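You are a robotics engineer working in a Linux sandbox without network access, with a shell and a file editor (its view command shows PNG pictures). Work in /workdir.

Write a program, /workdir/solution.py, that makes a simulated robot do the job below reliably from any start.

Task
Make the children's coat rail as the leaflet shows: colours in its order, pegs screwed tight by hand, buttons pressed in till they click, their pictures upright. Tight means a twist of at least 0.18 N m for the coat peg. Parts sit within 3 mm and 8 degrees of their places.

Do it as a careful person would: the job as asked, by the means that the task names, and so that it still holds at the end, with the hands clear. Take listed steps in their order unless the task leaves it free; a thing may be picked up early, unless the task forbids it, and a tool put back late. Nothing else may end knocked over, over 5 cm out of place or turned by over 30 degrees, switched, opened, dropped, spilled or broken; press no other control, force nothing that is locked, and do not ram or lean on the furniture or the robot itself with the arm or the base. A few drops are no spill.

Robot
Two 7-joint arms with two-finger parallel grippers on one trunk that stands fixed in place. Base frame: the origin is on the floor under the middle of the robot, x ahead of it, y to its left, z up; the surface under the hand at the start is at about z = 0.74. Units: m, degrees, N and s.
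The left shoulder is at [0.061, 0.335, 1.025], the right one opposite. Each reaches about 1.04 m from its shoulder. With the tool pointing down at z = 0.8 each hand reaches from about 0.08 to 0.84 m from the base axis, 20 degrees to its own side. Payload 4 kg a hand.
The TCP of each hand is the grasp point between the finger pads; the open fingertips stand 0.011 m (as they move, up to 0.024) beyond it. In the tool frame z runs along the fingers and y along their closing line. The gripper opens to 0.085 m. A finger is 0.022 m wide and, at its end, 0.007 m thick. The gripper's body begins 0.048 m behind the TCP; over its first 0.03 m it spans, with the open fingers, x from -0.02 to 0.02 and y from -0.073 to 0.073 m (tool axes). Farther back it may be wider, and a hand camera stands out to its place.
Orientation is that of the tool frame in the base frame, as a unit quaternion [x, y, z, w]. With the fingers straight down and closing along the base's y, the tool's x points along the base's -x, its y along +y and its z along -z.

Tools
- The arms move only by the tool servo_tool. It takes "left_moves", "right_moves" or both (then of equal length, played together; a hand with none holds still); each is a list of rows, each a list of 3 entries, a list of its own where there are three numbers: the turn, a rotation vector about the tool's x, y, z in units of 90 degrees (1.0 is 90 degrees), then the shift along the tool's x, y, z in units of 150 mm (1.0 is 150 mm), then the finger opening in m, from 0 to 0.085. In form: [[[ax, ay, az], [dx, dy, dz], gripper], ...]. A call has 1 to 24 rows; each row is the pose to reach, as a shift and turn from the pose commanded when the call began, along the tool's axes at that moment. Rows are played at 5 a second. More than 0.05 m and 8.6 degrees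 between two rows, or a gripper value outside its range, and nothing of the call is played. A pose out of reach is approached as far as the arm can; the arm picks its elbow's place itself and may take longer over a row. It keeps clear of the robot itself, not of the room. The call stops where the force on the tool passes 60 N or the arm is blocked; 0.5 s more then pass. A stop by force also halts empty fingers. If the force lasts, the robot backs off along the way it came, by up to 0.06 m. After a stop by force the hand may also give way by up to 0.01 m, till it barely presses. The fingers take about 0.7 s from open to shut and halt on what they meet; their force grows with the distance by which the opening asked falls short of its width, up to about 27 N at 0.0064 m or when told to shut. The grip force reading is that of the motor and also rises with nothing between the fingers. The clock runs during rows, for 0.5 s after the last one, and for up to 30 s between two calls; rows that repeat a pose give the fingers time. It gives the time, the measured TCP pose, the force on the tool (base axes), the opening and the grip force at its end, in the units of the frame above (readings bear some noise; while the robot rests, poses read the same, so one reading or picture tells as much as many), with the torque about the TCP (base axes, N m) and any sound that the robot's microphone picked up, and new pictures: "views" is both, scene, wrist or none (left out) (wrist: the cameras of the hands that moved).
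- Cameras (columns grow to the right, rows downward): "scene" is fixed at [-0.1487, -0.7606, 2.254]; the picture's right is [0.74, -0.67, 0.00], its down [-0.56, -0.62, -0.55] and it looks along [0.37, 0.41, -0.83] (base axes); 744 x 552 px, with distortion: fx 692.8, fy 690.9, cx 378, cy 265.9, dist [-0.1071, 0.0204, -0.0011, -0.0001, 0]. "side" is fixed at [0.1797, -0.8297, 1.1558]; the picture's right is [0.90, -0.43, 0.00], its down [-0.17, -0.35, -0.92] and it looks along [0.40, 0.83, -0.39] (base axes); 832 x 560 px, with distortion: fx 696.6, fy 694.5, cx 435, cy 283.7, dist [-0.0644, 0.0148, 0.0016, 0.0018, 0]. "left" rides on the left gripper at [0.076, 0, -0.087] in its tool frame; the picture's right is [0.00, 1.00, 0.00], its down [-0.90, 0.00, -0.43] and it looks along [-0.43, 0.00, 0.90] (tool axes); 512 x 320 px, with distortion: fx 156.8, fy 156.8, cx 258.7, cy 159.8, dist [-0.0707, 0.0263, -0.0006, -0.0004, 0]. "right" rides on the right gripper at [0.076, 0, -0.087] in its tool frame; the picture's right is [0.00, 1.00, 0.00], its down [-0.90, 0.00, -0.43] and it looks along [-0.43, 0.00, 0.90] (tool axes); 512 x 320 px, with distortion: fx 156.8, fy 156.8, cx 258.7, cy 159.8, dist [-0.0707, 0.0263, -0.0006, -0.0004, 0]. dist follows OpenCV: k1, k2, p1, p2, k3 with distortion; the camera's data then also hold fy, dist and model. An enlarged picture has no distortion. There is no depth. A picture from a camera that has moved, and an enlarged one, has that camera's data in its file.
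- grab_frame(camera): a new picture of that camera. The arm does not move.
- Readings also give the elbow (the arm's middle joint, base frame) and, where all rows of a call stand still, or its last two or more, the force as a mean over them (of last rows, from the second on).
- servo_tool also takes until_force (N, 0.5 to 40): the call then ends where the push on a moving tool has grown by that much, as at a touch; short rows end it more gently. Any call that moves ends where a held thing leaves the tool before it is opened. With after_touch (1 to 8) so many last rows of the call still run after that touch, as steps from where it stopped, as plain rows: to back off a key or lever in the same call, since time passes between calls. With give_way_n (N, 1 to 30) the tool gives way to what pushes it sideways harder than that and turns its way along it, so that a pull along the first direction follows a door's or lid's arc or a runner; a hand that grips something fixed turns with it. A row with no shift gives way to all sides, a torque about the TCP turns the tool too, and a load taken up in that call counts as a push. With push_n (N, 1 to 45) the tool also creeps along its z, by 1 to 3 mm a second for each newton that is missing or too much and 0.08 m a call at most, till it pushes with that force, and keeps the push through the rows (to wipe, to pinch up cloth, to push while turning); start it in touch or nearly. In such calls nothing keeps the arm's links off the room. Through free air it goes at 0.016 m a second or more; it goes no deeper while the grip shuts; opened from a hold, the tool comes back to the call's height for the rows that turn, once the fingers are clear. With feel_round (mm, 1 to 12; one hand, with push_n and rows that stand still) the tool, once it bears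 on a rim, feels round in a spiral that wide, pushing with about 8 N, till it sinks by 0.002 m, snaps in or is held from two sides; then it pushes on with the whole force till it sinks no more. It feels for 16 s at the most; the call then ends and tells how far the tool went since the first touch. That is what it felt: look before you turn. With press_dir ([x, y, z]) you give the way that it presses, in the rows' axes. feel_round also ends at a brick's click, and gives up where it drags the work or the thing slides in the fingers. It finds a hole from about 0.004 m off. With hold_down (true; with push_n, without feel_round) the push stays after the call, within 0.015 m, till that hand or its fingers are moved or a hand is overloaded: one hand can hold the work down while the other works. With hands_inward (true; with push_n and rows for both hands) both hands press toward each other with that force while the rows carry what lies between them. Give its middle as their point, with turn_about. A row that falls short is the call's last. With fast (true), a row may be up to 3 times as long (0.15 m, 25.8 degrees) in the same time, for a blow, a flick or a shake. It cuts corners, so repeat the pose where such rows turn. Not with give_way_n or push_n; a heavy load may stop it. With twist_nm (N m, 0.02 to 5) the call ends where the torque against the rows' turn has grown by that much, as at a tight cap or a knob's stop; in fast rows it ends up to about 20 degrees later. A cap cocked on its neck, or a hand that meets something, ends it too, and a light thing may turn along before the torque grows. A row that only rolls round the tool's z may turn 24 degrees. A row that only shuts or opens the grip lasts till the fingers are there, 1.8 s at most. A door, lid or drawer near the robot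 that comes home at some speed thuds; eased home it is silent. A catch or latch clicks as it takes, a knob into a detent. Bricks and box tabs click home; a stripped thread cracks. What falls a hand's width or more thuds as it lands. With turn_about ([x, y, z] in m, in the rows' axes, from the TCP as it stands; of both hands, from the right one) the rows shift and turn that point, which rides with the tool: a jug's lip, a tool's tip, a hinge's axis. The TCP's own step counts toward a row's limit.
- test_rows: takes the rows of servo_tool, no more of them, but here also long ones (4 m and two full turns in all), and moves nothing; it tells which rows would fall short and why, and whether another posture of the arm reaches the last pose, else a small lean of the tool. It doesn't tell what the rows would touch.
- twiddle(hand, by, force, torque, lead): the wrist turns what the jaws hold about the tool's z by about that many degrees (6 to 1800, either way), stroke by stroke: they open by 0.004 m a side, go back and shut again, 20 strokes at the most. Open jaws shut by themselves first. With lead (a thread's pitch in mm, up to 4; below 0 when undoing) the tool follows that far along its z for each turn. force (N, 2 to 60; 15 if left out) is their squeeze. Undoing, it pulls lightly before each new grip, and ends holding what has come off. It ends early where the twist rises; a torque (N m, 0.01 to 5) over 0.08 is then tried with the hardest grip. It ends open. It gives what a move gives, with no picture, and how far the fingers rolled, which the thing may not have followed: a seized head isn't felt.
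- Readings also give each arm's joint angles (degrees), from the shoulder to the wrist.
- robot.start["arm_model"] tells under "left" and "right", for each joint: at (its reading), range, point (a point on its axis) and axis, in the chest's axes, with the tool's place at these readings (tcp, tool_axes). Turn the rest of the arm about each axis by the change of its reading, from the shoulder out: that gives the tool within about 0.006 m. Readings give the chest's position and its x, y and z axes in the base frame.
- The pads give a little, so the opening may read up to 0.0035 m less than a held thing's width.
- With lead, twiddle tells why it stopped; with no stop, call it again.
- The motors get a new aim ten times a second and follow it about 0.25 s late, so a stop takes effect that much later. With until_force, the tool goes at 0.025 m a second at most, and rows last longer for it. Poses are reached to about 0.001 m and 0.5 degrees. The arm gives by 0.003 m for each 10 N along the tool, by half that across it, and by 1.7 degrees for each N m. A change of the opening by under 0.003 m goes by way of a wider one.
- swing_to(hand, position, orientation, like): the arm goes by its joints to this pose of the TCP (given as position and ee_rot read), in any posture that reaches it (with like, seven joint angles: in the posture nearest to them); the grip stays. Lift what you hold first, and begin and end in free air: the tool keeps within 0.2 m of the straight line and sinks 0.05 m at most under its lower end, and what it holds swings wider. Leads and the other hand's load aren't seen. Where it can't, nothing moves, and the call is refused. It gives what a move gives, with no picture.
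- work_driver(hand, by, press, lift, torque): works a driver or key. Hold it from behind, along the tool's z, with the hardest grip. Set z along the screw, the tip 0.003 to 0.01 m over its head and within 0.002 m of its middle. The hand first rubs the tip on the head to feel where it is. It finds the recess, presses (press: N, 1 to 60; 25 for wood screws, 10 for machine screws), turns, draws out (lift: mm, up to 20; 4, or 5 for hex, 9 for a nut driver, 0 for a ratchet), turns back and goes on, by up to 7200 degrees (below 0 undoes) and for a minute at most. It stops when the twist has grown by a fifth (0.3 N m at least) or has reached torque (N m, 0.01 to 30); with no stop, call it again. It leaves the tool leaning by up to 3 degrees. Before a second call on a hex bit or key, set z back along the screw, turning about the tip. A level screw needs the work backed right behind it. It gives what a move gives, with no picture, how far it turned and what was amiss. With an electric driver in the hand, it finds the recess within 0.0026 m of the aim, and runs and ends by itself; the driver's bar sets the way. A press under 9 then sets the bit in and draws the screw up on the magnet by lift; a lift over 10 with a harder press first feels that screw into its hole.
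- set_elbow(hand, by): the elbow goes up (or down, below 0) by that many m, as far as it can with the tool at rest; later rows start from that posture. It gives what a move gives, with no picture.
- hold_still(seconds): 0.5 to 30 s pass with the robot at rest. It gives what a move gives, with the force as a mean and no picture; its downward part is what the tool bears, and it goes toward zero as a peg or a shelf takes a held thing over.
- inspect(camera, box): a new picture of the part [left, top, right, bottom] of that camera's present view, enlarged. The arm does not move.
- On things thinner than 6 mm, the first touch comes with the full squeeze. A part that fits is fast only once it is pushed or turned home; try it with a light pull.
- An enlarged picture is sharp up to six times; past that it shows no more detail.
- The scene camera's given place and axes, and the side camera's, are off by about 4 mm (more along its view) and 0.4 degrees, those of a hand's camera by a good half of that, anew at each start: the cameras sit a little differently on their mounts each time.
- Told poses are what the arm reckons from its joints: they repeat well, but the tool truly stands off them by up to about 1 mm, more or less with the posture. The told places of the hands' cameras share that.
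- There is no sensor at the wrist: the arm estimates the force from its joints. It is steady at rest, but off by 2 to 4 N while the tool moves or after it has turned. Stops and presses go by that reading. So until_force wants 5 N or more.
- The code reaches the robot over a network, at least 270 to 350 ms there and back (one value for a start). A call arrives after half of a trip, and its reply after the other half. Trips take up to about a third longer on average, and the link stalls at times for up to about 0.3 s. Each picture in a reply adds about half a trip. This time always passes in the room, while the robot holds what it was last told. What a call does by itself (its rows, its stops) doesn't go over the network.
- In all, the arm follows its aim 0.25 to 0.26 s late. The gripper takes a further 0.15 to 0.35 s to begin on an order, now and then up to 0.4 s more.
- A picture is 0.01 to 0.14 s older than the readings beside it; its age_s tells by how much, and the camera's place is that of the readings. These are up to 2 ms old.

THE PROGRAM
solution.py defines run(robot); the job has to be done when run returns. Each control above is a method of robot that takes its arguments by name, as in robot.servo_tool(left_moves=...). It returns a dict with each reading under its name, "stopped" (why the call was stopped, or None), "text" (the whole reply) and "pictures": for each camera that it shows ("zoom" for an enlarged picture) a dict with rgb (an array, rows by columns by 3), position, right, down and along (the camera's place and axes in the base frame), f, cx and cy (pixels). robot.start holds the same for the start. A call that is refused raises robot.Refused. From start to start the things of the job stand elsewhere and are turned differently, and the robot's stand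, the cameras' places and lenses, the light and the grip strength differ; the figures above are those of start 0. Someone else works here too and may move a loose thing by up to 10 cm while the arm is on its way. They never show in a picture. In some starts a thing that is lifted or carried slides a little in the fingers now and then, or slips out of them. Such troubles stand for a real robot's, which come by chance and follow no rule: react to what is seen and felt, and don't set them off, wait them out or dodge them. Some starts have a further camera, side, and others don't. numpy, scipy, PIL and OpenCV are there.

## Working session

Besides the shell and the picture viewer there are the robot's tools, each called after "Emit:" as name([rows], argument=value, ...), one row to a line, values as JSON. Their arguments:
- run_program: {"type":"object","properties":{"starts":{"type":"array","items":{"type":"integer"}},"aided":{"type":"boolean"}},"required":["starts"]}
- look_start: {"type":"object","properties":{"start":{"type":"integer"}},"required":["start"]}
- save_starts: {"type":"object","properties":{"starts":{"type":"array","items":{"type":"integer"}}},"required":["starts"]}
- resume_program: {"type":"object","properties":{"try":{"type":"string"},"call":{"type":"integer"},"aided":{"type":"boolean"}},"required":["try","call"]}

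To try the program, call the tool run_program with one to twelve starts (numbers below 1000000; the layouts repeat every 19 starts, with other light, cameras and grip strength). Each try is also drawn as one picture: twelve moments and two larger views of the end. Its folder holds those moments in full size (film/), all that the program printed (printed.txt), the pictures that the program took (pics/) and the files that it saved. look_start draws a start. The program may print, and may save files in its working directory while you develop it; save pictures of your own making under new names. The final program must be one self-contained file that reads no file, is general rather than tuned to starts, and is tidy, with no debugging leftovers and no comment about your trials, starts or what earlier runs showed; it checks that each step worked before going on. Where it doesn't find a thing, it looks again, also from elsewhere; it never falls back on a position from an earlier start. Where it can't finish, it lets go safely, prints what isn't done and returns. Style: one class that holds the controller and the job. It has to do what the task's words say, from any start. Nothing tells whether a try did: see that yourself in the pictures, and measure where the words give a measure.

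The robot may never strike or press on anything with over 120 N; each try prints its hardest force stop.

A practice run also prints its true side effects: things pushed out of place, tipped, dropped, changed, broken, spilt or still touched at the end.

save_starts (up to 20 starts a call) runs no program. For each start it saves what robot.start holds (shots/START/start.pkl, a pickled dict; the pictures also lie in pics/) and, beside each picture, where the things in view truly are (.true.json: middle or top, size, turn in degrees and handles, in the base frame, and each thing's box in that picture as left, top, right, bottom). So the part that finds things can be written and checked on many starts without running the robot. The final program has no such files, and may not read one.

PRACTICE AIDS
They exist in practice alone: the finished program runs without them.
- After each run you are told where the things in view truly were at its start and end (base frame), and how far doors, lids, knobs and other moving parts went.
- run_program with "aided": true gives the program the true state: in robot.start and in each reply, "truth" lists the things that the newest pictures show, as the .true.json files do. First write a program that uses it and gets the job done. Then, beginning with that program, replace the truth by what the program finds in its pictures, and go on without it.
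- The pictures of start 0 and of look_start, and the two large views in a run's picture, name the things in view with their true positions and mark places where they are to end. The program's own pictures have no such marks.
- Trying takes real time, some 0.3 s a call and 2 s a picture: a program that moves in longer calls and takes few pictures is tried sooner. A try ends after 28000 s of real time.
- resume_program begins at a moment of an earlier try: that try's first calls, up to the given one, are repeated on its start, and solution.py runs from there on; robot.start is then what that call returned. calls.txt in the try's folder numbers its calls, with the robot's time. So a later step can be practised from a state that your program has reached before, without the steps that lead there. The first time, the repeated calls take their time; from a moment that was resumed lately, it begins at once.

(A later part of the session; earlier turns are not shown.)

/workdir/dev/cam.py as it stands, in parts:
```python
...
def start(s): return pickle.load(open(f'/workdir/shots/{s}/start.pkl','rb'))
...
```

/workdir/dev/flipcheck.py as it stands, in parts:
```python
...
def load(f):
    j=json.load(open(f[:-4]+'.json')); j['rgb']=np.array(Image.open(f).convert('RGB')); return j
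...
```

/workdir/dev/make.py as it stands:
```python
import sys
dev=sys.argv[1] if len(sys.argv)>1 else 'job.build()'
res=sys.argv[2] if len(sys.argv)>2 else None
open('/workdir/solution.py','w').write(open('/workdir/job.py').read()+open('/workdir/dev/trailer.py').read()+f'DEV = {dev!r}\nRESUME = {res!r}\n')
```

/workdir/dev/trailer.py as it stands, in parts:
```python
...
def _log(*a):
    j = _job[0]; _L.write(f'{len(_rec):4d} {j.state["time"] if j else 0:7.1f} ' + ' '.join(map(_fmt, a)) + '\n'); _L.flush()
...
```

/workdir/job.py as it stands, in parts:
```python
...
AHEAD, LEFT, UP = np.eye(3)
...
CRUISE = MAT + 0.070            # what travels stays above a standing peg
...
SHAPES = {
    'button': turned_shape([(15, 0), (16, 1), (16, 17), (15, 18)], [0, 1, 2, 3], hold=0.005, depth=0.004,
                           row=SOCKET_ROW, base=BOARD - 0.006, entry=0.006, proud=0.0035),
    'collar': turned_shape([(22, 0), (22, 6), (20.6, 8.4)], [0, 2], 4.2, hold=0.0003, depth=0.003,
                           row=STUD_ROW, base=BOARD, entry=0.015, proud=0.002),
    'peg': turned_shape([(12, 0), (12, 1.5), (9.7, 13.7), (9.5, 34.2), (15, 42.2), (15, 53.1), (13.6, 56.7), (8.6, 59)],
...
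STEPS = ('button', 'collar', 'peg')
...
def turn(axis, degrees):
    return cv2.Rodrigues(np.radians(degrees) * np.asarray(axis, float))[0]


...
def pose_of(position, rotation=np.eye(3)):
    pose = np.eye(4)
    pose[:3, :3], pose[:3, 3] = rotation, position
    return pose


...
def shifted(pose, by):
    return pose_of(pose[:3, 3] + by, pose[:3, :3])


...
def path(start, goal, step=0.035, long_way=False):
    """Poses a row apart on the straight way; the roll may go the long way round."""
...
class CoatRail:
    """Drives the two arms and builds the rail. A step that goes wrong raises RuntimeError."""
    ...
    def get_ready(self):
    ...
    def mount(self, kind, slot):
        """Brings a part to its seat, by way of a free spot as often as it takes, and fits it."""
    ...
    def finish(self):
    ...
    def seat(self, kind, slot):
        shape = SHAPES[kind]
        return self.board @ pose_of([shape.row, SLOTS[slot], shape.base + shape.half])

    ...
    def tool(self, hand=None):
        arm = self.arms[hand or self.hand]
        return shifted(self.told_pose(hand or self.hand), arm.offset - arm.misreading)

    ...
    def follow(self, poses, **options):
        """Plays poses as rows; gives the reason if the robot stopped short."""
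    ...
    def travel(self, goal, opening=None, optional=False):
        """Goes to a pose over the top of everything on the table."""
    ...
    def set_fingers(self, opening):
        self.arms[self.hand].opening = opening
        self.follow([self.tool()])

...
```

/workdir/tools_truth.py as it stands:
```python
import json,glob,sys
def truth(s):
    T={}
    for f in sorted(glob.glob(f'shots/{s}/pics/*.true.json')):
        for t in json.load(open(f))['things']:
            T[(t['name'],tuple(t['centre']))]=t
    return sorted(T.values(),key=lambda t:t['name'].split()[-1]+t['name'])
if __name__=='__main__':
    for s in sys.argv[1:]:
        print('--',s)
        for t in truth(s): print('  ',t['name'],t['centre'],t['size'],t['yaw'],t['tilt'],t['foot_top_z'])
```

View /workdir/dev/faces.png

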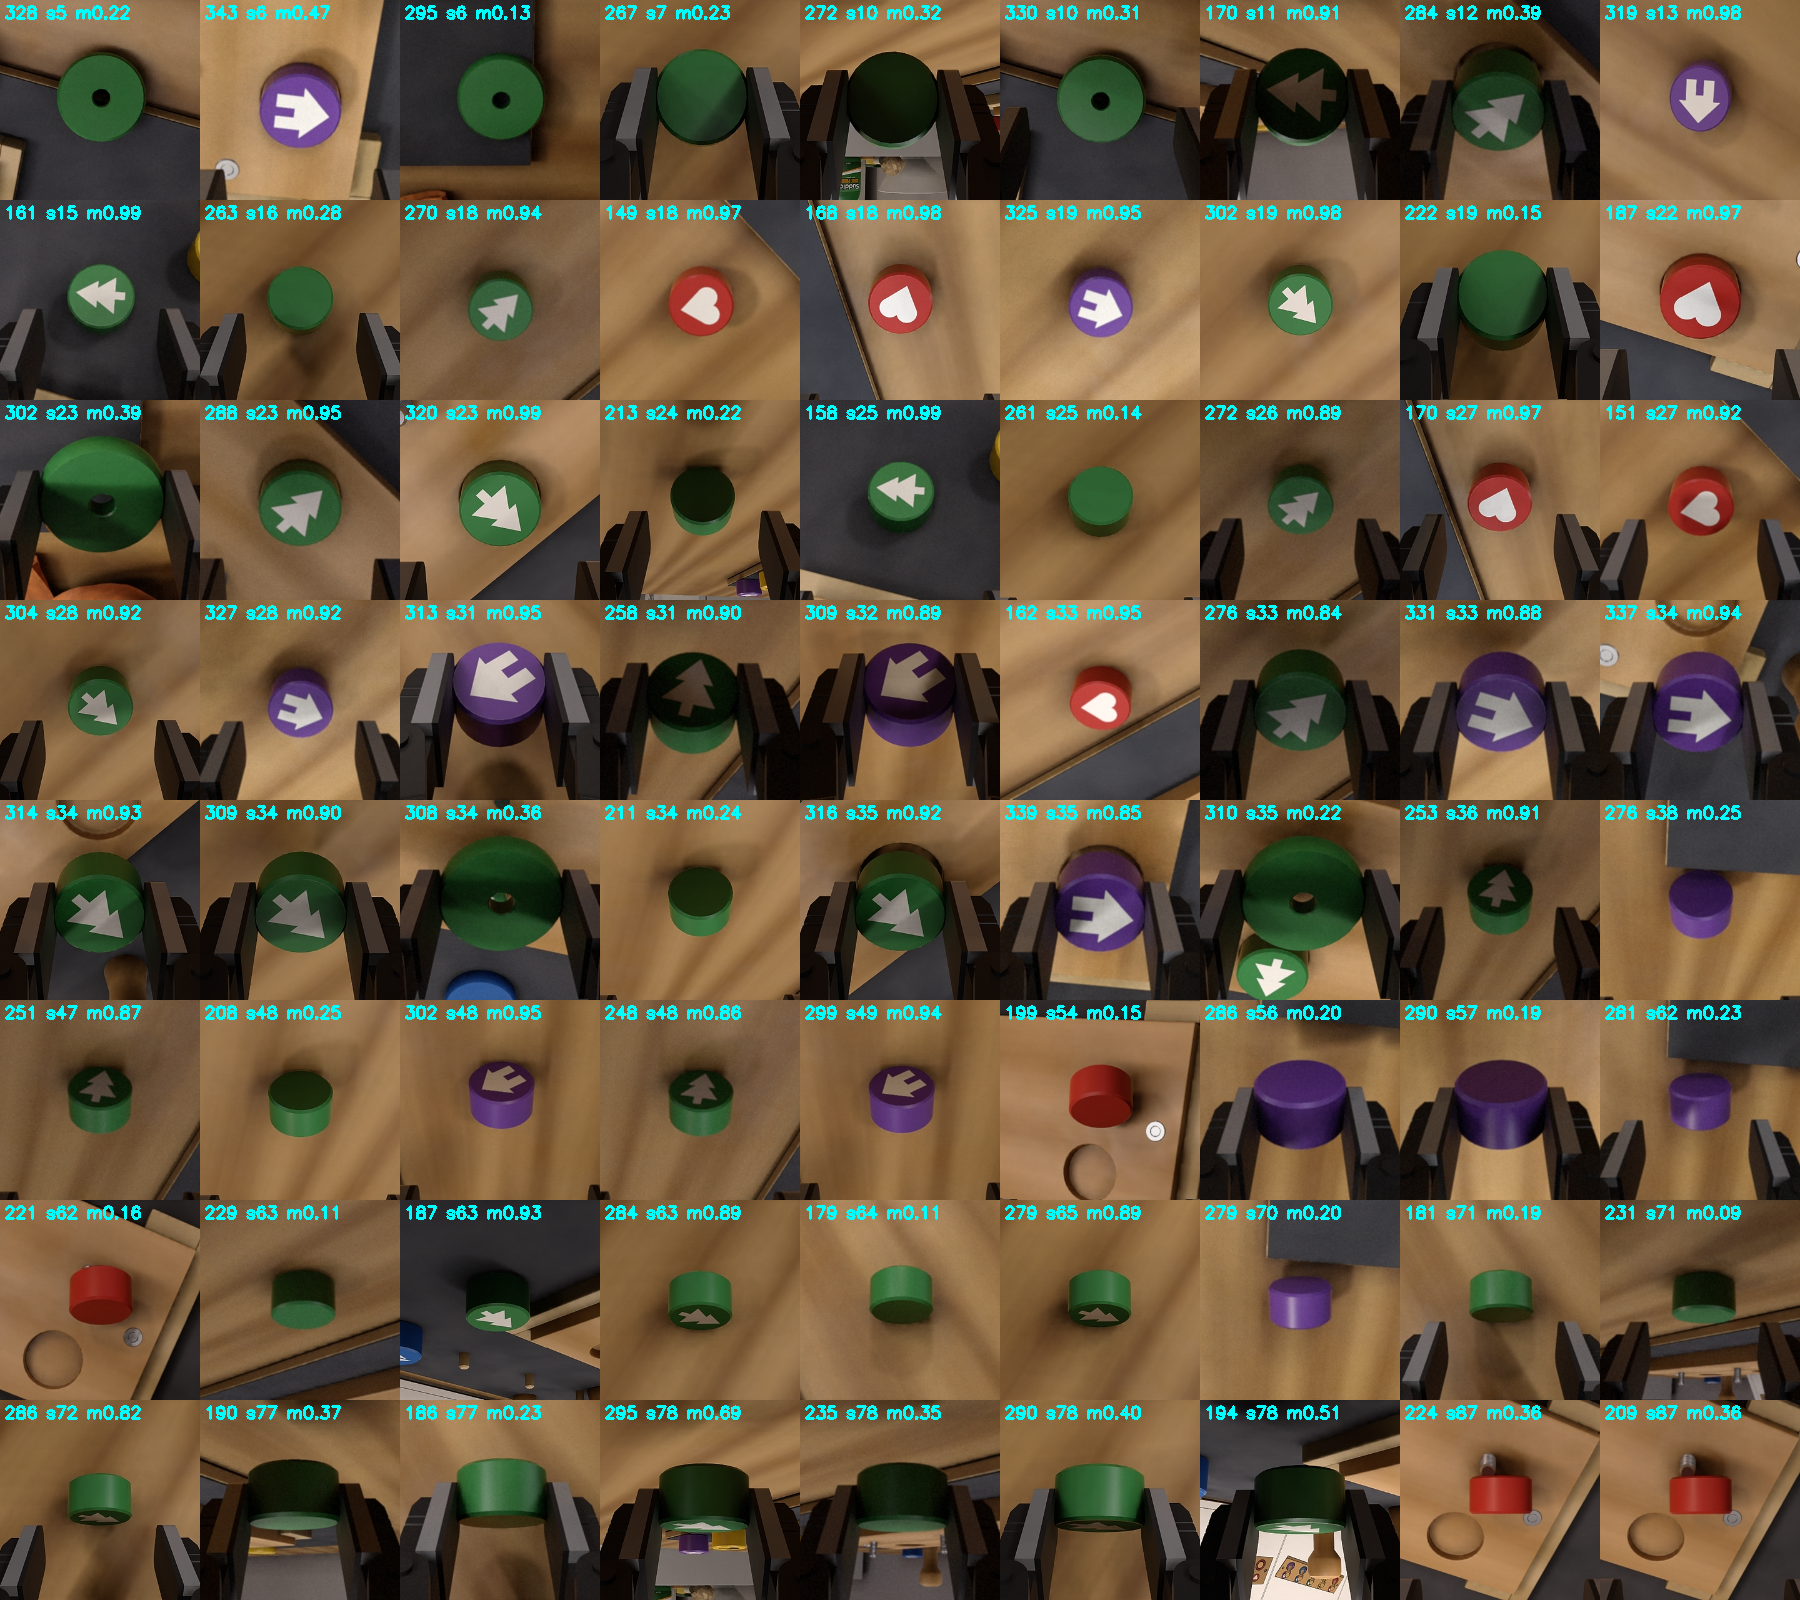

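```bash
cd /workdir; cat > dev/scen4.py <<'EOF'
seed = int(abs(sum(robot.start['left_joint angles']) * 1000 + robot.start['pictures']['left']['cx'] * 1e4 + robot.start['pictures']['scene']['position'][0] * 1e6))
rng = np.random.default_rng(seed)
kinds = ('peg',) if seed % 4 == 0 else ('button', 'collar')
_log('SCENARIO', seed, str(kinds))
job.get_ready()
dropped = set()
def insert(seat, tool, job=job, rng=rng, kinds=kinds, dropped=dropped):
    part = job.held; key = (part.kind, round(seat[1, 3], 2))
    if part.kind not in kinds or key in dropped:
        return CoatRail.insert(job, seat, tool)
    dropped.add(key)
    for _ in range(20):
        way = turn(UP, rng.uniform(0, 360)) @ AHEAD
        spot = np.array([job.board[0, 3] + rng.uniform(-0.075, 0.075), seat[1, 3] + rng.uniform(-0.1, 0.1), CRUISE + 0.005 + 2 * SHAPES[part.kind].half + 0.012 + rng.uniform(0, 0.015)])
        goal = pose_of(spot - 0.025 * way, turn(turn(UP, rng.uniform(0, 360)) @ AHEAD, rng.uniform(0, 45)) @ tool[:3, :3])
        if job.travel(goal, optional=True): break
    job.held = None; job.arms[job.hand].opening = 2 * SHAPES[part.kind].radius + 0.012
    job.follow(path(job.tool(), shifted(job.tool(), 0.04 * way), 0.015))
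    job.set_fingers(0); job.held = part
    _log('DROPPED', part.colour, part.kind, spot)
    raise RuntimeError('test drop')
job.insert = insert
def recover(job=job):
    part = job.held
    CoatRail.recover(job)
    if part: _log('TRUTH', *[f"{np.round(t['centre'], 3)} tilt {t.get('tilt')}" for t in job.state.get('truth', []) if part.kind in t['name'] and (part.colour or 'coat') in t['name']])
job.recover = recover
for kind in STEPS if 'peg' in kinds else STEPS[:2]:
    for slot in (0, 1, 2, 3, 4) if kind != 'peg' else (0, 1, 3, 4):
        for _ in range(4):
            if (kind, slot) in job.fitted: break
            try:
                job.mount(kind, slot)
            except RuntimeError as trouble:
                if 'test drop' not in str(trouble): print(job.order[slot], kind, trouble)
                job.recover()
        else:
            if (kind, slot) not in job.fitted: print('GAVE UP', job.order[slot], kind)
    if job.state['time'] > 2300: break
job.finish()
EOF
cp job.py dev/job_v9.py
python3 dev/make.py "$(cat dev/scen4.py)"; python3 -c "import ast;ast.parse(open('solution.py').read())"; python3 dev/mock.py 0 9 16; python3 - <<'EOF'
import pickle,json,glob
s=pickle.load(open('/workdir/shots/0/start.pkl','rb')); print(s.keys()); print({k:type(v) for k,v in s['pictures']['scene'].items()})
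EOF
```

```text
The rail is finished.
## 0 picks 21 calls 267 sim 1234 cpu 28
The rail is finished.
## 9 picks 18 calls 228 sim 1136 cpu 22
The rail is finished.
## 16 picks 21 calls 265 sim 1253 cpu 32
dict_keys(['stopped', 'text', 'time', 'left_position', 'left_ee_rot', 'left_force', 'left_wrist_torque', 'left_gripper_width', 'left_finger_force', 'left_joint angles', 'left_elbow', 'right_position', 'right_ee_rot', 'right_force', 'right_wrist_torque', 'right_gripper_width', 'right_finger_force', 'right_joint angles', 'right_elbow', 'chest position', 'chest axes', 'pictures', 'arm_model'])
{'position': <class 'numpy.ndarray'>, 'right': <class 'numpy.ndarray'>, 'down': <class 'numpy.ndarray'>, 'along': <class 'numpy.ndarray'>, 'f': <class 'float'>, 'cx': <class 'float'>, 'cy': <class 'float'>, 'fy': <class 'float'>, 'dist': <class 'numpy.ndarray'>, 'model': <class 'str'>, 'age_s': <class 'float'>, 'rgb': <class 'numpy.ndarray'>}
```

Emit:
run_program(starts=[20,21,23,24,26,27,28,30,31,33,37,38], aided=true)

```text
start 20: the program ran to its end; ended at 1724 s after 761 calls; force stops 0; side effects: none; picture: runs/021_start20/film.png
truly, at the start (base frame, m): red collar middle [0.473, 0.326, 0.744], turned -115.0 degrees; yellow collar middle [0.501, 0.025, 0.752], turned 14.0 degrees; green collar middle [0.582, 0.268, 0.754], turned 104.0 degrees; blue collar middle [0.752, 0.327, 0.754], turned -64.0 degrees; purple collar middle [0.635, 0.409, 0.744], turned -39.0 degrees; coat peg middle [0.78, 0.149, 0.779], turned -62.0 degrees; red heart button middle [0.716, -0.407, 0.759], turned 100.0 degrees; coat peg middle [0.768, 0.094, 0.779], turned -6.0 degrees; yellow mushroom button middle [0.531, -0.376, 0.759], turned 0.0 degrees; coat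 peg middle [0.756, -0.107, 0.779], turned 54.0 degrees; green tree button middle [0.624, -0.353, 0.759], turned -5.0 degrees; coat peg middle [0.797, -0.255, 0.779], turned -113.0 degrees; blue boat button middle [0.717, -0.335, 0.759], turned 71.0 degrees; coat peg middle [0.743, -0.275, 0.779], turned -90.0 degrees; purple house button middle [0.554, -0.482, 0.749], turned -58.0 degrees; peg board middle [0.613, -0.065, 0.765], turned -90.0 degrees
truly, at the end (base frame, m): red collar middle [0.589, 0.111, 0.77], turned -136.0 degrees; yellow collar middle [0.589, 0.024, 0.77], turned 13.0 degrees; green collar middle [0.589, -0.065, 0.77], turned 67.0 degrees; blue collar middle [0.589, -0.153, 0.77], turned -34.0 degrees; purple collar middle [0.589, -0.241, 0.77], turned -23.0 degrees; coat peg middle [0.589, 0.111, 0.804], turned 154.0 degrees; red heart button middle [0.641, 0.111, 0.769], turned -90.0 degrees; coat peg middle [0.589, 0.023, 0.804], turned -86.0 degrees; yellow mushroom button middle [0.641, 0.023, 0.769], turned -92.0 degrees; coat peg middle [0.59, -0.153, 0.804], turned 54.0 degrees; green tree button middle [0.641, -0.065, 0.769], turned -91.0 degrees; coat peg middle [0.59, -0.241, 0.804], turned 108.0 degrees; blue boat button middle [0.642, -0.153, 0.769], turned -90.0 degrees; coat peg middle [0.743, -0.275, 0.779], turned -90.0 degrees; purple house button middle [0.642, -0.241, 0.769], turned -91.0 degrees
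green button it has slipped out of the fingers
Not done (counted from the left): peg 3

start 21: the program ran to its end; ended at 1692 s after 785 calls; force stops 0; side effects: none; picture: runs/021_start21/film.png
truly, at the start (base frame, m): red collar middle [0.723, 0.387, 0.754], turned 51.0 degrees; yellow collar middle [0.622, 0.381, 0.754], turned -127.0 degrees; green collar middle [0.417, 0.153, 0.744], turned -27.0 degrees; blue collar middle [0.681, 0.103, 0.754], turned -18.0 degrees; purple collar middle [0.632, 0.486, 0.744], turned 0.0 degrees; coat peg middle [0.752, 0.254, 0.779], turned -18.0 degrees; red heart button middle [0.644, -0.374, 0.755], turned 149.0 degrees; coat peg middle [0.742, 0.168, 0.779], turned -20.0 degrees; yellow mushroom button middle [0.535, -0.233, 0.759], turned 57.0 degrees; coat peg middle [0.685, -0.073, 0.779], turned 127.0 degrees; green tree button middle [0.605, -0.24, 0.759], turned -99.0 degrees; coat peg middle [0.729, -0.126, 0.779], turned 14.0 degrees; blue boat button middle [0.765, -0.264, 0.756], turned 179.0 degrees; coat peg middle [0.786, -0.206, 0.769], turned 78.0 degrees; purple house button middle [0.572, -0.352, 0.759], turned 23.0 degrees; peg board middle [0.563, 0.035, 0.765], turned -90.0 degrees
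truly, at the end (base frame, m): red collar middle [0.539, 0.211, 0.77], turned 52.0 degrees; yellow collar middle [0.539, 0.122, 0.77], turned -157.0 degrees; green collar middle [0.539, 0.035, 0.77], turned -14.0 degrees; blue collar middle [0.539, -0.054, 0.77], turned -33.0 degrees; purple collar middle [0.539, -0.142, 0.77], turned -31.0 degrees; coat peg middle [0.54, 0.123, 0.804], turned -167.0 degrees; red heart button middle [0.592, 0.211, 0.769], turned -91.0 degrees; coat peg middle [0.54, 0.211, 0.804], turned 13.0 degrees; yellow mushroom button middle [0.592, 0.123, 0.769], turned -90.0 degrees; coat peg middle [0.633, -0.106, 0.764], turned 137.0 degrees; green tree button middle [0.592, 0.035, 0.769], turned -90.0 degrees; coat peg middle [0.54, -0.053, 0.804], turned -48.0 degrees; blue boat button middle [0.592, -0.053, 0.769], turned -90.0 degrees; coat peg middle [0.786, -0.206, 0.769], turned 78.0 degrees; purple house button middle [0.592, -0.141, 0.769], turned -91.0 degrees
blue peg found no way to grasp it
purple peg found no way to grasp it
purple peg found no way to grasp it
purple peg found no way to grasp it
purple peg found no way to grasp it
GAVE UP purple peg
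Not done (counted from the left): peg 3, peg 5

start 23: the program ran to its end; ended at 1544 s after 635 calls; force stops 0; side effects: none; picture: runs/021_start23/film.png
truly, at the start (base frame, m): red collar middle [0.672, 0.138, 0.754], turned 162.0 degrees; yellow collar middle [0.643, 0.349, 0.754], turned 114.0 degrees; green collar middle [0.717, 0.369, 0.754], turned 65.0 degrees; blue collar middle [0.678, 0.009, 0.754], turned -154.0 degrees; purple collar middle [0.449, 0.251, 0.751], turned -135.0 degrees; coat peg middle [0.737, 0.254, 0.779], turned 75.0 degrees; red heart button middle [0.611, -0.413, 0.759], turned 53.0 degrees; coat peg middle [0.744, 0.083, 0.779], turned -163.0 degrees; yellow mushroom button middle [0.538, -0.34, 0.759], turned -161.0 degrees; coat peg middle [0.658, -0.097, 0.779], turned -31.0 degrees; green tree button middle [0.593, -0.3, 0.759], turned -80.0 degrees; coat peg middle [0.728, -0.165, 0.779], turned -74.0 degrees; blue boat button middle [0.718, -0.306, 0.759], turned -27.0 degrees; coat peg middle [0.692, -0.249, 0.779], turned -179.0 degrees; purple house button middle [0.528, -0.39, 0.759], turned 178.0 degrees; peg board middle [0.563, -0.015, 0.765], turned -90.0 degrees
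truly, at the end (base frame, m): red collar middle [0.54, 0.16, 0.77], turned 74.0 degrees; yellow collar middle [0.54, 0.073, 0.77], turned 85.0 degrees; green collar middle [0.539, -0.016, 0.77], turned 64.0 degrees; blue collar middle [0.539, -0.104, 0.77], turned -168.0 degrees; purple collar middle [0.539, -0.191, 0.77], turned -93.0 degrees; coat peg middle [0.54, 0.073, 0.804], turned 67.0 degrees; red heart button middle [0.592, 0.161, 0.769], turned -90.0 degrees; coat peg middle [0.54, 0.161, 0.804], turned -131.0 degrees; yellow mushroom button middle [0.592, 0.073, 0.769], turned -91.0 degrees; coat peg middle [0.54, -0.103, 0.804], turned -69.0 degrees; green tree button middle [0.592, -0.015, 0.769], turned -90.0 degrees; coat peg middle [0.604, -0.3, 0.764], turned 171.0 degrees; blue boat button middle [0.592, -0.103, 0.769], turned -89.0 degrees; coat peg middle [0.54, -0.191, 0.804], turned 168.0 degrees; purple house button middle [0.592, -0.191, 0.769], turned -91.0 degrees
Not done (counted from the left): peg 3

start 24: the program ran to its end; ended at 1965 s after 903 calls; force stops 0; side effects: none; picture: runs/021_start24/film.png
truly, at the start (base frame, m): red collar middle [0.533, 0.363, 0.754], turned -65.0 degrees; yellow collar middle [0.741, 0.334, 0.754], turned -55.0 degrees; green collar middle [0.605, 0.395, 0.754], turned -5.0 degrees; blue collar middle [0.452, 0.468, 0.744], turned -108.0 degrees; purple collar middle [0.678, 0.434, 0.754], turned -136.0 degrees; coat peg middle [0.776, 0.241, 0.779], turned 0.0 degrees; red heart button middle [0.674, -0.344, 0.759], turned -148.0 degrees; coat peg middle [0.769, 0.19, 0.779], turned 56.0 degrees; yellow mushroom button middle [0.512, -0.191, 0.759], turned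 -142.0 degrees; coat peg middle [0.704, -0.032, 0.779], turned -17.0 degrees; green tree button middle [0.643, -0.25, 0.759], turned -80.0 degrees; coat peg middle [0.728, -0.122, 0.779], turned 1.0 degrees; blue boat button middle [0.718, -0.25, 0.759], turned -50.0 degrees; coat peg middle [0.743, -0.175, 0.779], turned -90.0 degrees; purple house button middle [0.497, -0.27, 0.754], turned 165.0 degrees; peg board middle [0.613, 0.035, 0.765], turned -90.0 degrees
truly, at the end (base frame, m): red collar middle [0.59, 0.211, 0.77], turned -80.0 degrees; yellow collar middle [0.59, 0.123, 0.77], turned -72.0 degrees; green collar middle [0.59, 0.034, 0.77], turned -18.0 degrees; blue collar middle [0.59, -0.054, 0.77], turned -124.0 degrees; purple collar middle [0.59, -0.141, 0.77], turned -121.0 degrees; coat peg middle [0.59, 0.211, 0.804], turned 101.0 degrees; red heart button middle [0.642, 0.211, 0.769], turned -90.0 degrees; coat peg middle [0.59, 0.123, 0.804], turned 88.0 degrees; yellow mushroom button middle [0.642, 0.123, 0.769], turned -89.0 degrees; coat peg middle [0.575, 0.077, 0.78], turned 134.0 degrees; green tree button middle [0.642, 0.035, 0.769], turned -91.0 degrees; coat peg middle [0.728, -0.122, 0.779], turned 1.0 degrees; blue boat button middle [0.642, -0.053, 0.769], turned -89.0 degrees; coat peg middle [0.743, -0.175, 0.779], turned -90.0 degrees; purple house button middle [0.642, -0.141, 0.769], turned -91.0 degrees
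purple button it is not where it was
blue peg found no way to grasp it
blue peg found no way to grasp it
blue peg found no way to grasp it
GAVE UP blue peg
purple peg found no way to grasp it
purple peg found no way to grasp it
purple peg found no way to grasp it
purple peg found no way to grasp it
GAVE UP purple peg
Not done (counted from the left): peg 3, peg 4, peg 5

start 26: the program ran to its end; ended at 2775 s after 1125 calls; force stops 0; side effects: none; picture: runs/021_start26/film.png
truly, at the start (base frame, m): red collar middle [0.677, 0.287, 0.754], turned 122.0 degrees; yellow collar middle [0.727, 0.078, 0.754], turned -150.0 degrees; green collar middle [0.409, 0.045, 0.744], turned 6.0 degrees; blue collar middle [0.476, 0.403, 0.754], turned 81.0 degrees; purple collar middle [0.757, 0.475, 0.744], turned 92.0 degrees; coat peg middle [0.746, 0.218, 0.779], turned 24.0 degrees; red heart button middle [0.633, -0.325, 0.759], turned -65.0 degrees; coat peg middle [0.656, 0.078, 0.779], turned 170.0 degrees; yellow mushroom button middle [0.518, -0.25, 0.759], turned -125.0 degrees; coat peg middle [0.665, 0.006, 0.779], turned 18.0 degrees; green tree button middle [0.593, -0.25, 0.759], turned -80.0 degrees; coat peg middle [0.653, -0.087, 0.779], turned 94.0 degrees; blue boat button middle [0.779, -0.223, 0.749], turned -119.0 degrees; coat peg middle [0.757, -0.115, 0.779], turned 62.0 degrees; purple house button middle [0.553, -0.325, 0.759], turned -110.0 degrees; peg board middle [0.563, 0.035, 0.765], turned -90.0 degrees
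truly, at the end (base frame, m): red collar middle [0.539, 0.211, 0.77], turned 76.0 degrees; yellow collar middle [0.54, 0.124, 0.77], turned -119.0 degrees; green collar middle [0.539, 0.036, 0.77], turned 17.0 degrees; blue collar middle [0.539, -0.053, 0.77], turned 66.0 degrees; purple collar middle [0.539, -0.14, 0.77], turned 76.0 degrees; coat peg middle [0.331, 0.431, 0.754], turned 14.0 degrees; red heart button middle [0.592, 0.211, 0.769], turned -90.0 degrees; coat peg middle [0.54, 0.211, 0.804], turned 156.0 degrees; yellow mushroom button middle [0.592, 0.123, 0.769], turned -89.0 degrees; coat peg middle [0.539, -0.141, 0.804], turned 41.0 degrees; green tree button middle [0.592, 0.035, 0.769], turned -90.0 degrees; coat peg middle [0.54, -0.053, 0.804], turned 83.0 degrees; blue boat button middle [0.592, -0.053, 0.769], turned -90.0 degrees; coat peg middle [0.508, -0.459, 0.754], turned -165.0 degrees; purple house button middle [0.591, -0.141, 0.769], turned -91.0 degrees; coat rail leaflet middle [0.896, 0.069, 0.873], turned -90.0 degrees
yellow peg it is not where it was
yellow peg the hand did not get through: it fell short
yellow peg the hand did not get through: stopped in row 3 (left hand): the arm was blocked (hand on the other arm); the commanded pose is now the measured one
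yellow peg the hand did not get through: it fell short
GAVE UP yellow peg
blue peg the hand did not get through: it fell short
blue peg the hand did not get through: it fell short
Not done (counted from the left): peg 2, peg 3

start 27: the program ran to its end; ended at 1788 s after 771 calls; force stops 0; side effects: none; picture: runs/021_start27/film.png
truly, at the start (base frame, m): red collar middle [0.427, 0.212, 0.744], turned -71.0 degrees; yellow collar middle [0.763, 0.169, 0.754], turned 148.0 degrees; green collar middle [0.47, 0.289, 0.744], turned -128.0 degrees; blue collar middle [0.713, 0.058, 0.754], turned 68.0 degrees; purple collar middle [0.601, 0.465, 0.744], turned -22.0 degrees; coat peg middle [0.771, 0.283, 0.779], turned -160.0 degrees; red heart button middle [0.683, -0.375, 0.759], turned -65.0 degrees; coat peg middle [0.786, 0.095, 0.779], turned -161.0 degrees; yellow mushroom button middle [0.61, -0.341, 0.759], turned 85.0 degrees; coat peg middle [0.8, -0.1, 0.779], turned 114.0 degrees; green tree button middle [0.64, -0.284, 0.759], turned 50.0 degrees; coat peg middle [0.71, -0.119, 0.779], turned -108.0 degrees; blue boat button middle [0.71, -0.315, 0.759], turned 130.0 degrees; coat peg middle [0.72, -0.222, 0.779], turned 62.0 degrees; purple house button middle [0.533, -0.37, 0.759], turned -111.0 degrees; peg board middle [0.613, -0.015, 0.765], turned -90.0 degrees
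truly, at the end (base frame, m): red collar middle [0.59, 0.161, 0.77], turned -86.0 degrees; yellow collar middle [0.589, 0.073, 0.77], turned 178.0 degrees; green collar middle [0.589, -0.016, 0.77], turned -156.0 degrees; blue collar middle [0.589, -0.103, 0.77], turned 100.0 degrees; purple collar middle [0.589, -0.19, 0.77], turned -7.0 degrees; coat peg middle [0.589, 0.161, 0.804], turned -35.0 degrees; red heart button middle [0.641, 0.161, 0.769], turned -90.0 degrees; coat peg middle [0.523, -0.309, 0.764], turned 137.0 degrees; yellow mushroom button middle [0.641, 0.073, 0.769], turned -90.0 degrees; coat peg middle [0.589, 0.073, 0.804], turned 57.0 degrees; green tree button middle [0.641, -0.015, 0.769], turned -90.0 degrees; coat peg middle [0.589, -0.103, 0.804], turned -112.0 degrees; blue boat button middle [0.641, -0.103, 0.769], turned -89.0 degrees; coat peg middle [0.59, -0.191, 0.804], turned 46.0 degrees; purple house button middle [0.642, -0.191, 0.769], turned -91.0 degrees
Not done (counted from the left): peg 3

start 28: the program ran to its end; ended at 1815 s after 736 calls; force stops 0; side effects: none; picture: runs/021_start28/film.png
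truly, at the start (base frame, m): red collar middle [0.38, 0.169, 0.744], turned -112.0 degrees; yellow collar middle [0.509, 0.522, 0.744], turned 81.0 degrees; green collar middle [0.414, 0.04, 0.744], turned 130.0 degrees; blue collar middle [0.449, 0.304, 0.751], turned 11.0 degrees; purple collar middle [0.667, 0.474, 0.744], turned -88.0 degrees; coat peg middle [0.655, 0.236, 0.779], turned 133.0 degrees; red heart button middle [0.633, -0.325, 0.759], turned -65.0 degrees; coat peg middle [0.659, 0.102, 0.779], turned -43.0 degrees; yellow mushroom button middle [0.471, -0.259, 0.759], turned 165.0 degrees; coat peg middle [0.664, -0.005, 0.779], turned -67.0 degrees; green tree button middle [0.593, -0.25, 0.759], turned -80.0 degrees; coat peg middle [0.657, -0.085, 0.779], turned 114.0 degrees; blue boat button middle [0.741, -0.253, 0.759], turned 150.0 degrees; coat peg middle [0.671, -0.151, 0.779], turned -57.0 degrees; purple house button middle [0.561, -0.402, 0.749], turned -143.0 degrees; peg board middle [0.563, 0.035, 0.765], turned -90.0 degrees
truly, at the end (base frame, m): red collar middle [0.539, 0.212, 0.77], turned -127.0 degrees; yellow collar middle [0.54, 0.123, 0.77], turned 66.0 degrees; green collar middle [0.539, 0.036, 0.77], turned 145.0 degrees; blue collar middle [0.54, -0.052, 0.77], turned -17.0 degrees; purple collar middle [0.54, -0.141, 0.77], turned -104.0 degrees; coat peg middle [0.54, 0.212, 0.804], turned 111.0 degrees; red heart button middle [0.592, 0.212, 0.769], turned -90.0 degrees; coat peg middle [0.54, 0.124, 0.804], turned -32.0 degrees; yellow mushroom button middle [0.592, 0.124, 0.769], turned -89.0 degrees; coat peg middle [0.54, -0.052, 0.804], turned -2.0 degrees; green tree button middle [0.592, 0.036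, 0.769], turned -90.0 degrees; coat peg middle [0.54, -0.14, 0.804], turned 105.0 degrees; blue boat button middle [0.592, -0.052, 0.769], turned -90.0 degrees; coat peg middle [0.671, -0.151, 0.779], turned -57.0 degrees; purple house button middle [0.592, -0.14, 0.769], turned -90.0 degrees
blue collar found no way to grasp it
purple peg it does not lie right in the fingers
Not done (counted from the left): peg 3

start 30: the program ran to its end; ended at 1821 s after 761 calls; force stops 0; side effects: none; picture: runs/021_start30/film.png
truly, at the start (base frame, m): red collar middle [0.523, 0.384, 0.754], turned 91.0 degrees; yellow collar middle [0.784, 0.415, 0.744], turned -124.0 degrees; green collar middle [0.504, 0.255, 0.753], turned -37.0 degrees; blue collar middle [0.514, 0.176, 0.754], turned 5.0 degrees; purple collar middle [0.471, 0.468, 0.744], turned -45.0 degrees; coat peg middle [0.708, 0.29, 0.779], turned 90.0 degrees; red heart button middle [0.683, -0.375, 0.759], turned -65.0 degrees; coat peg middle [0.771, 0.139, 0.779], turned -122.0 degrees; yellow mushroom button middle [0.524, -0.305, 0.759], turned -69.0 degrees; coat peg middle [0.727, -0.076, 0.779], turned 110.0 degrees; green tree button middle [0.658, -0.277, 0.759], turned -8.0 degrees; coat peg middle [0.792, -0.106, 0.779], turned -159.0 degrees; blue boat button middle [0.74, -0.283, 0.759], turned 8.0 degrees; coat peg middle [0.704, -0.225, 0.779], turned -77.0 degrees; purple house button middle [0.519, -0.365, 0.759], turned 107.0 degrees; peg board middle [0.613, -0.015, 0.765], turned -90.0 degrees
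truly, at the end (base frame, m): red collar middle [0.589, 0.161, 0.77], turned 75.0 degrees; yellow collar middle [0.59, 0.074, 0.77], turned -107.0 degrees; green collar middle [0.589, -0.015, 0.77], turned -77.0 degrees; blue collar middle [0.59, -0.102, 0.77], turned 6.0 degrees; purple collar middle [0.59, -0.191, 0.77], turned -31.0 degrees; coat peg middle [0.589, 0.161, 0.804], turned 82.0 degrees; red heart button middle [0.641, 0.161, 0.769], turned -90.0 degrees; coat peg middle [0.589, 0.073, 0.804], turned 88.0 degrees; yellow mushroom button middle [0.641, 0.073, 0.769], turned -90.0 degrees; coat peg middle [0.59, -0.103, 0.804], turned 177.0 degrees; green tree button middle [0.642, -0.015, 0.769], turned -90.0 degrees; coat peg middle [0.59, -0.191, 0.804], turned -65.0 degrees; blue boat button middle [0.642, -0.103, 0.769], turned -90.0 degrees; coat peg middle [0.704, -0.225, 0.779], turned -77.0 degrees; purple house button middle [0.642, -0.191, 0.769], turned -91.0 degrees
green collar it is not where it was
Not done (counted from the left): peg 3

start 31: the program ran to its end; ended at 1904 s after 908 calls; force stops 0; side effects: none; picture: runs/021_start31/film.png
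truly, at the start (base frame, m): red collar middle [0.613, 0.343, 0.754], turned -160.0 degrees; yellow collar middle [0.504, 0.162, 0.753], turned -162.0 degrees; green collar middle [0.503, 0.258, 0.753], turned 4.0 degrees; blue collar middle [0.621, 0.509, 0.744], turned -142.0 degrees; purple collar middle [0.731, 0.527, 0.744], turned 135.0 degrees; coat peg middle [0.768, 0.167, 0.779], turned -144.0 degrees; red heart button middle [0.699, -0.407, 0.749], turned -37.0 degrees; coat peg middle [0.73, 0.113, 0.779], turned 34.0 degrees; yellow mushroom button middle [0.487, -0.271, 0.749], turned 15.0 degrees; coat peg middle [0.734, -0.003, 0.779], turned 60.0 degrees; green tree button middle [0.655, -0.235, 0.759], turned -115.0 degrees; coat peg middle [0.745, -0.126, 0.779], turned -62.0 degrees; blue boat button middle [0.697, -0.308, 0.759], turned -163.0 degrees; coat peg middle [0.79, -0.217, 0.779], turned -44.0 degrees; purple house button middle [0.57, -0.397, 0.749], turned -41.0 degrees; peg board middle [0.613, 0.035, 0.765], turned -90.0 degrees
truly, at the end (base frame, m): red collar middle [0.59, 0.211, 0.77], turned 131.0 degrees; yellow collar middle [0.59, 0.123, 0.77], turned 149.0 degrees; green collar middle [0.589, 0.035, 0.77], turned 20.0 degrees; blue collar middle [0.589, -0.053, 0.77], turned -172.0 degrees; purple collar middle [0.589, -0.14, 0.77], turned 151.0 degrees; coat peg middle [0.589, 0.211, 0.804], turned 178.0 degrees; red heart button middle [0.641, 0.211, 0.769], turned -90.0 degrees; coat peg middle [0.589, 0.123, 0.804], turned 72.0 degrees; yellow mushroom button middle [0.641, 0.123, 0.769], turned -90.0 degrees; coat peg middle [0.589, -0.053, 0.804], turned 136.0 degrees; green tree button middle [0.641,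 0.035, 0.769], turned -90.0 degrees; coat peg middle [0.687, 0.014, 0.764], turned -7.0 degrees; blue boat button middle [0.641, -0.053, 0.769], turned -90.0 degrees; coat peg middle [0.79, -0.217, 0.779], turned -44.0 degrees; purple house button middle [0.642, -0.141, 0.769], turned -91.0 degrees
red button it has slipped out of the fingers
red collar it is not where it was
purple peg found no way to grasp it
purple peg found no way to grasp it
purple peg found no way to grasp it
GAVE UP purple peg
Not done (counted from the left): peg 3, peg 5

start 33: the program ran to its end; ended at 1705 s after 753 calls; force stops 0; side effects: none; picture: runs/021_start33/film.png
truly, at the start (base frame, m): red collar middle [0.552, 0.375, 0.744], turned 173.0 degrees; yellow collar middle [0.704, 0.305, 0.754], turned -172.0 degrees; green collar middle [0.675, 0.002, 0.754], turned 105.0 degrees; blue collar middle [0.408, -0.012, 0.744], turned -166.0 degrees; purple collar middle [0.671, 0.24, 0.754], turned -9.0 degrees; coat peg middle [0.752, 0.173, 0.779], turned 136.0 degrees; red heart button middle [0.626, -0.506, 0.749], turned 8.0 degrees; coat peg middle [0.741, 0.054, 0.779], turned 122.0 degrees; yellow mushroom button middle [0.47, -0.325, 0.759], turned 122.0 degrees; coat peg middle [0.657, -0.136, 0.779], turned 82.0 degrees; green tree button middle [0.593, -0.35, 0.759], turned -80.0 degrees; coat peg middle [0.664, -0.271, 0.779], turned 145.0 degrees; blue boat button middle [0.651, -0.369, 0.759], turned 7.0 degrees; coat peg middle [0.778, -0.308, 0.769], turned -110.0 degrees; purple house button middle [0.503, -0.434, 0.759], turned 10.0 degrees; peg board middle [0.563, -0.065, 0.765], turned -90.0 degrees
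truly, at the end (base frame, m): red collar middle [0.539, 0.111, 0.77], turned 159.0 degrees; yellow collar middle [0.539, 0.023, 0.77], turned -140.0 degrees; green collar middle [0.54, -0.065, 0.77], turned 90.0 degrees; blue collar middle [0.539, -0.153, 0.77], turned -151.0 degrees; purple collar middle [0.539, -0.24, 0.77], turned 8.0 degrees; coat peg middle [0.54, 0.112, 0.804], turned 150.0 degrees; red heart button middle [0.592, 0.111, 0.769], turned -90.0 degrees; coat peg middle [0.54, 0.024, 0.804], turned -111.0 degrees; yellow mushroom button middle [0.592, 0.023, 0.769], turned -91.0 degrees; coat peg middle [0.54, -0.152, 0.804], turned 160.0 degrees; green tree button middle [0.592, -0.065, 0.769], turned -90.0 degrees; coat peg middle [0.54, -0.24, 0.804], turned 10.0 degrees; blue boat button middle [0.592, -0.153, 0.769], turned -89.0 degrees; coat peg middle [0.778, -0.308, 0.769], turned -110.0 degrees; purple house button middle [0.592, -0.241, 0.769], turned -91.0 degrees
blue button it is not where it was
Not done (counted from the left): peg 3

start 37: the program ran to its end; ended at 1827 s after 774 calls; force stops 0; side effects: none; picture: runs/021_start37/film.png
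truly, at the start (base frame, m): red collar middle [0.661, 0.425, 0.744], turned 127.0 degrees; yellow collar middle [0.789, -0.02, 0.754], turned 99.0 degrees; green collar middle [0.709, 0.255, 0.754], turned 128.0 degrees; blue collar middle [0.53, 0.229, 0.754], turned -69.0 degrees; purple collar middle [0.631, 0.312, 0.754], turned 122.0 degrees; coat peg middle [0.771, 0.153, 0.779], turned -22.0 degrees; red heart button middle [0.664, -0.426, 0.759], turned 104.0 degrees; coat peg middle [0.702, 0.077, 0.779], turned -1.0 degrees; yellow mushroom button middle [0.528, -0.363, 0.759], turned 41.0 degrees; coat peg middle [0.72, -0.111, 0.779], turned 97.0 degrees; green tree button middle [0.643, -0.35, 0.759], turned -80.0 degrees; coat peg middle [0.791, -0.176, 0.779], turned 48.0 degrees; blue boat button middle [0.77, -0.342, 0.759], turned 111.0 degrees; coat peg middle [0.702, -0.264, 0.779], turned 161.0 degrees; purple house button middle [0.627, -0.492, 0.749], turned 84.0 degrees; peg board middle [0.613, -0.065, 0.765], turned -90.0 degrees
truly, at the end (base frame, m): red collar middle [0.589, 0.111, 0.77], turned 105.0 degrees; yellow collar middle [0.589, 0.023, 0.77], turned 71.0 degrees; green collar middle [0.59, -0.065, 0.77], turned 97.0 degrees; blue collar middle [0.589, -0.153, 0.77], turned -38.0 degrees; purple collar middle [0.589, -0.241, 0.77], turned 136.0 degrees; coat peg middle [0.59, 0.111, 0.804], turned -79.0 degrees; red heart button middle [0.642, 0.111, 0.769], turned -90.0 degrees; coat peg middle [0.59, 0.023, 0.804], turned -96.0 degrees; yellow mushroom button middle [0.642, 0.023, 0.769], turned -90.0 degrees; coat peg middle [0.59, -0.153, 0.804], turned -23.0 degrees; green tree button middle [0.642, -0.065,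 0.769], turned -90.0 degrees; coat peg middle [0.728, -0.302, 0.764], turned 91.0 degrees; blue boat button middle [0.642, -0.153, 0.769], turned -90.0 degrees; coat peg middle [0.59, -0.241, 0.804], turned 147.0 degrees; purple house button middle [0.642, -0.241, 0.769], turned -91.0 degrees
red button it is not where it was
Not done (counted from the left): peg 3

start 38: the program ran to its end; ended at 2290 s after 916 calls; force stops 0; side effects: none; picture: runs/021_start38/film.png
truly, at the start (base frame, m): red collar middle [0.582, 0.257, 0.754], turned 179.0 degrees; yellow collar middle [0.675, 0.232, 0.754], turned -102.0 degrees; green collar middle [0.732, 0.034, 0.754], turned -91.0 degrees; blue collar middle [0.663, 0.065, 0.754], turned -2.0 degrees; purple collar middle [0.678, 0.392, 0.752], turned -179.0 degrees; coat peg middle [0.736, 0.229, 0.779], turned 57.0 degrees; red heart button middle [0.615, -0.353, 0.759], turned 172.0 degrees; coat peg middle [0.664, 0.13, 0.779], turned 110.0 degrees; yellow mushroom button middle [0.428, -0.308, 0.749], turned -27.0 degrees; coat peg middle [0.661, -0.054, 0.779], turned 94.0 degrees; green tree button middle [0.593, -0.3, 0.759], turned -80.0 degrees; coat peg middle [0.734, -0.171, 0.779], turned -120.0 degrees; blue boat button middle [0.662, -0.281, 0.759], turned 125.0 degrees; coat peg middle [0.655, -0.215, 0.779], turned 12.0 degrees; purple house button middle [0.477, -0.434, 0.756], turned 5.0 degrees; peg board middle [0.563, -0.015, 0.765], turned -90.0 degrees
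truly, at the end (base frame, m): red collar middle [0.54, 0.161, 0.77], turned 135.0 degrees; yellow collar middle [0.54, 0.073, 0.77], turned -104.0 degrees; green collar middle [0.539, -0.015, 0.77], turned -46.0 degrees; blue collar middle [0.539, -0.103, 0.77], turned -16.0 degrees; purple collar middle [0.539, -0.191, 0.77], turned -161.0 degrees; coat peg middle [0.54, 0.162, 0.804], turned 20.0 degrees; red heart button middle [0.592, 0.162, 0.769], turned -91.0 degrees; coat peg middle [0.54, 0.074, 0.804], turned -142.0 degrees; yellow mushroom button middle [0.592, 0.074, 0.769], turned -91.0 degrees; coat peg middle [0.54, -0.19, 0.804], turned -54.0 degrees; green tree button middle [0.592, -0.014, 0.769], turned -91.0 degrees; coat peg middle [0.54, -0.102, 0.804], turned -180.0 degrees; blue boat button middle [0.592, -0.102, 0.769], turned -90.0 degrees; coat peg middle [0.568, -0.146, 0.78], turned -25.0 degrees; purple house button middle [0.592, -0.19, 0.769], turned -91.0 degrees
purple collar it is not where it was
Not done (counted from the left): peg 3
```

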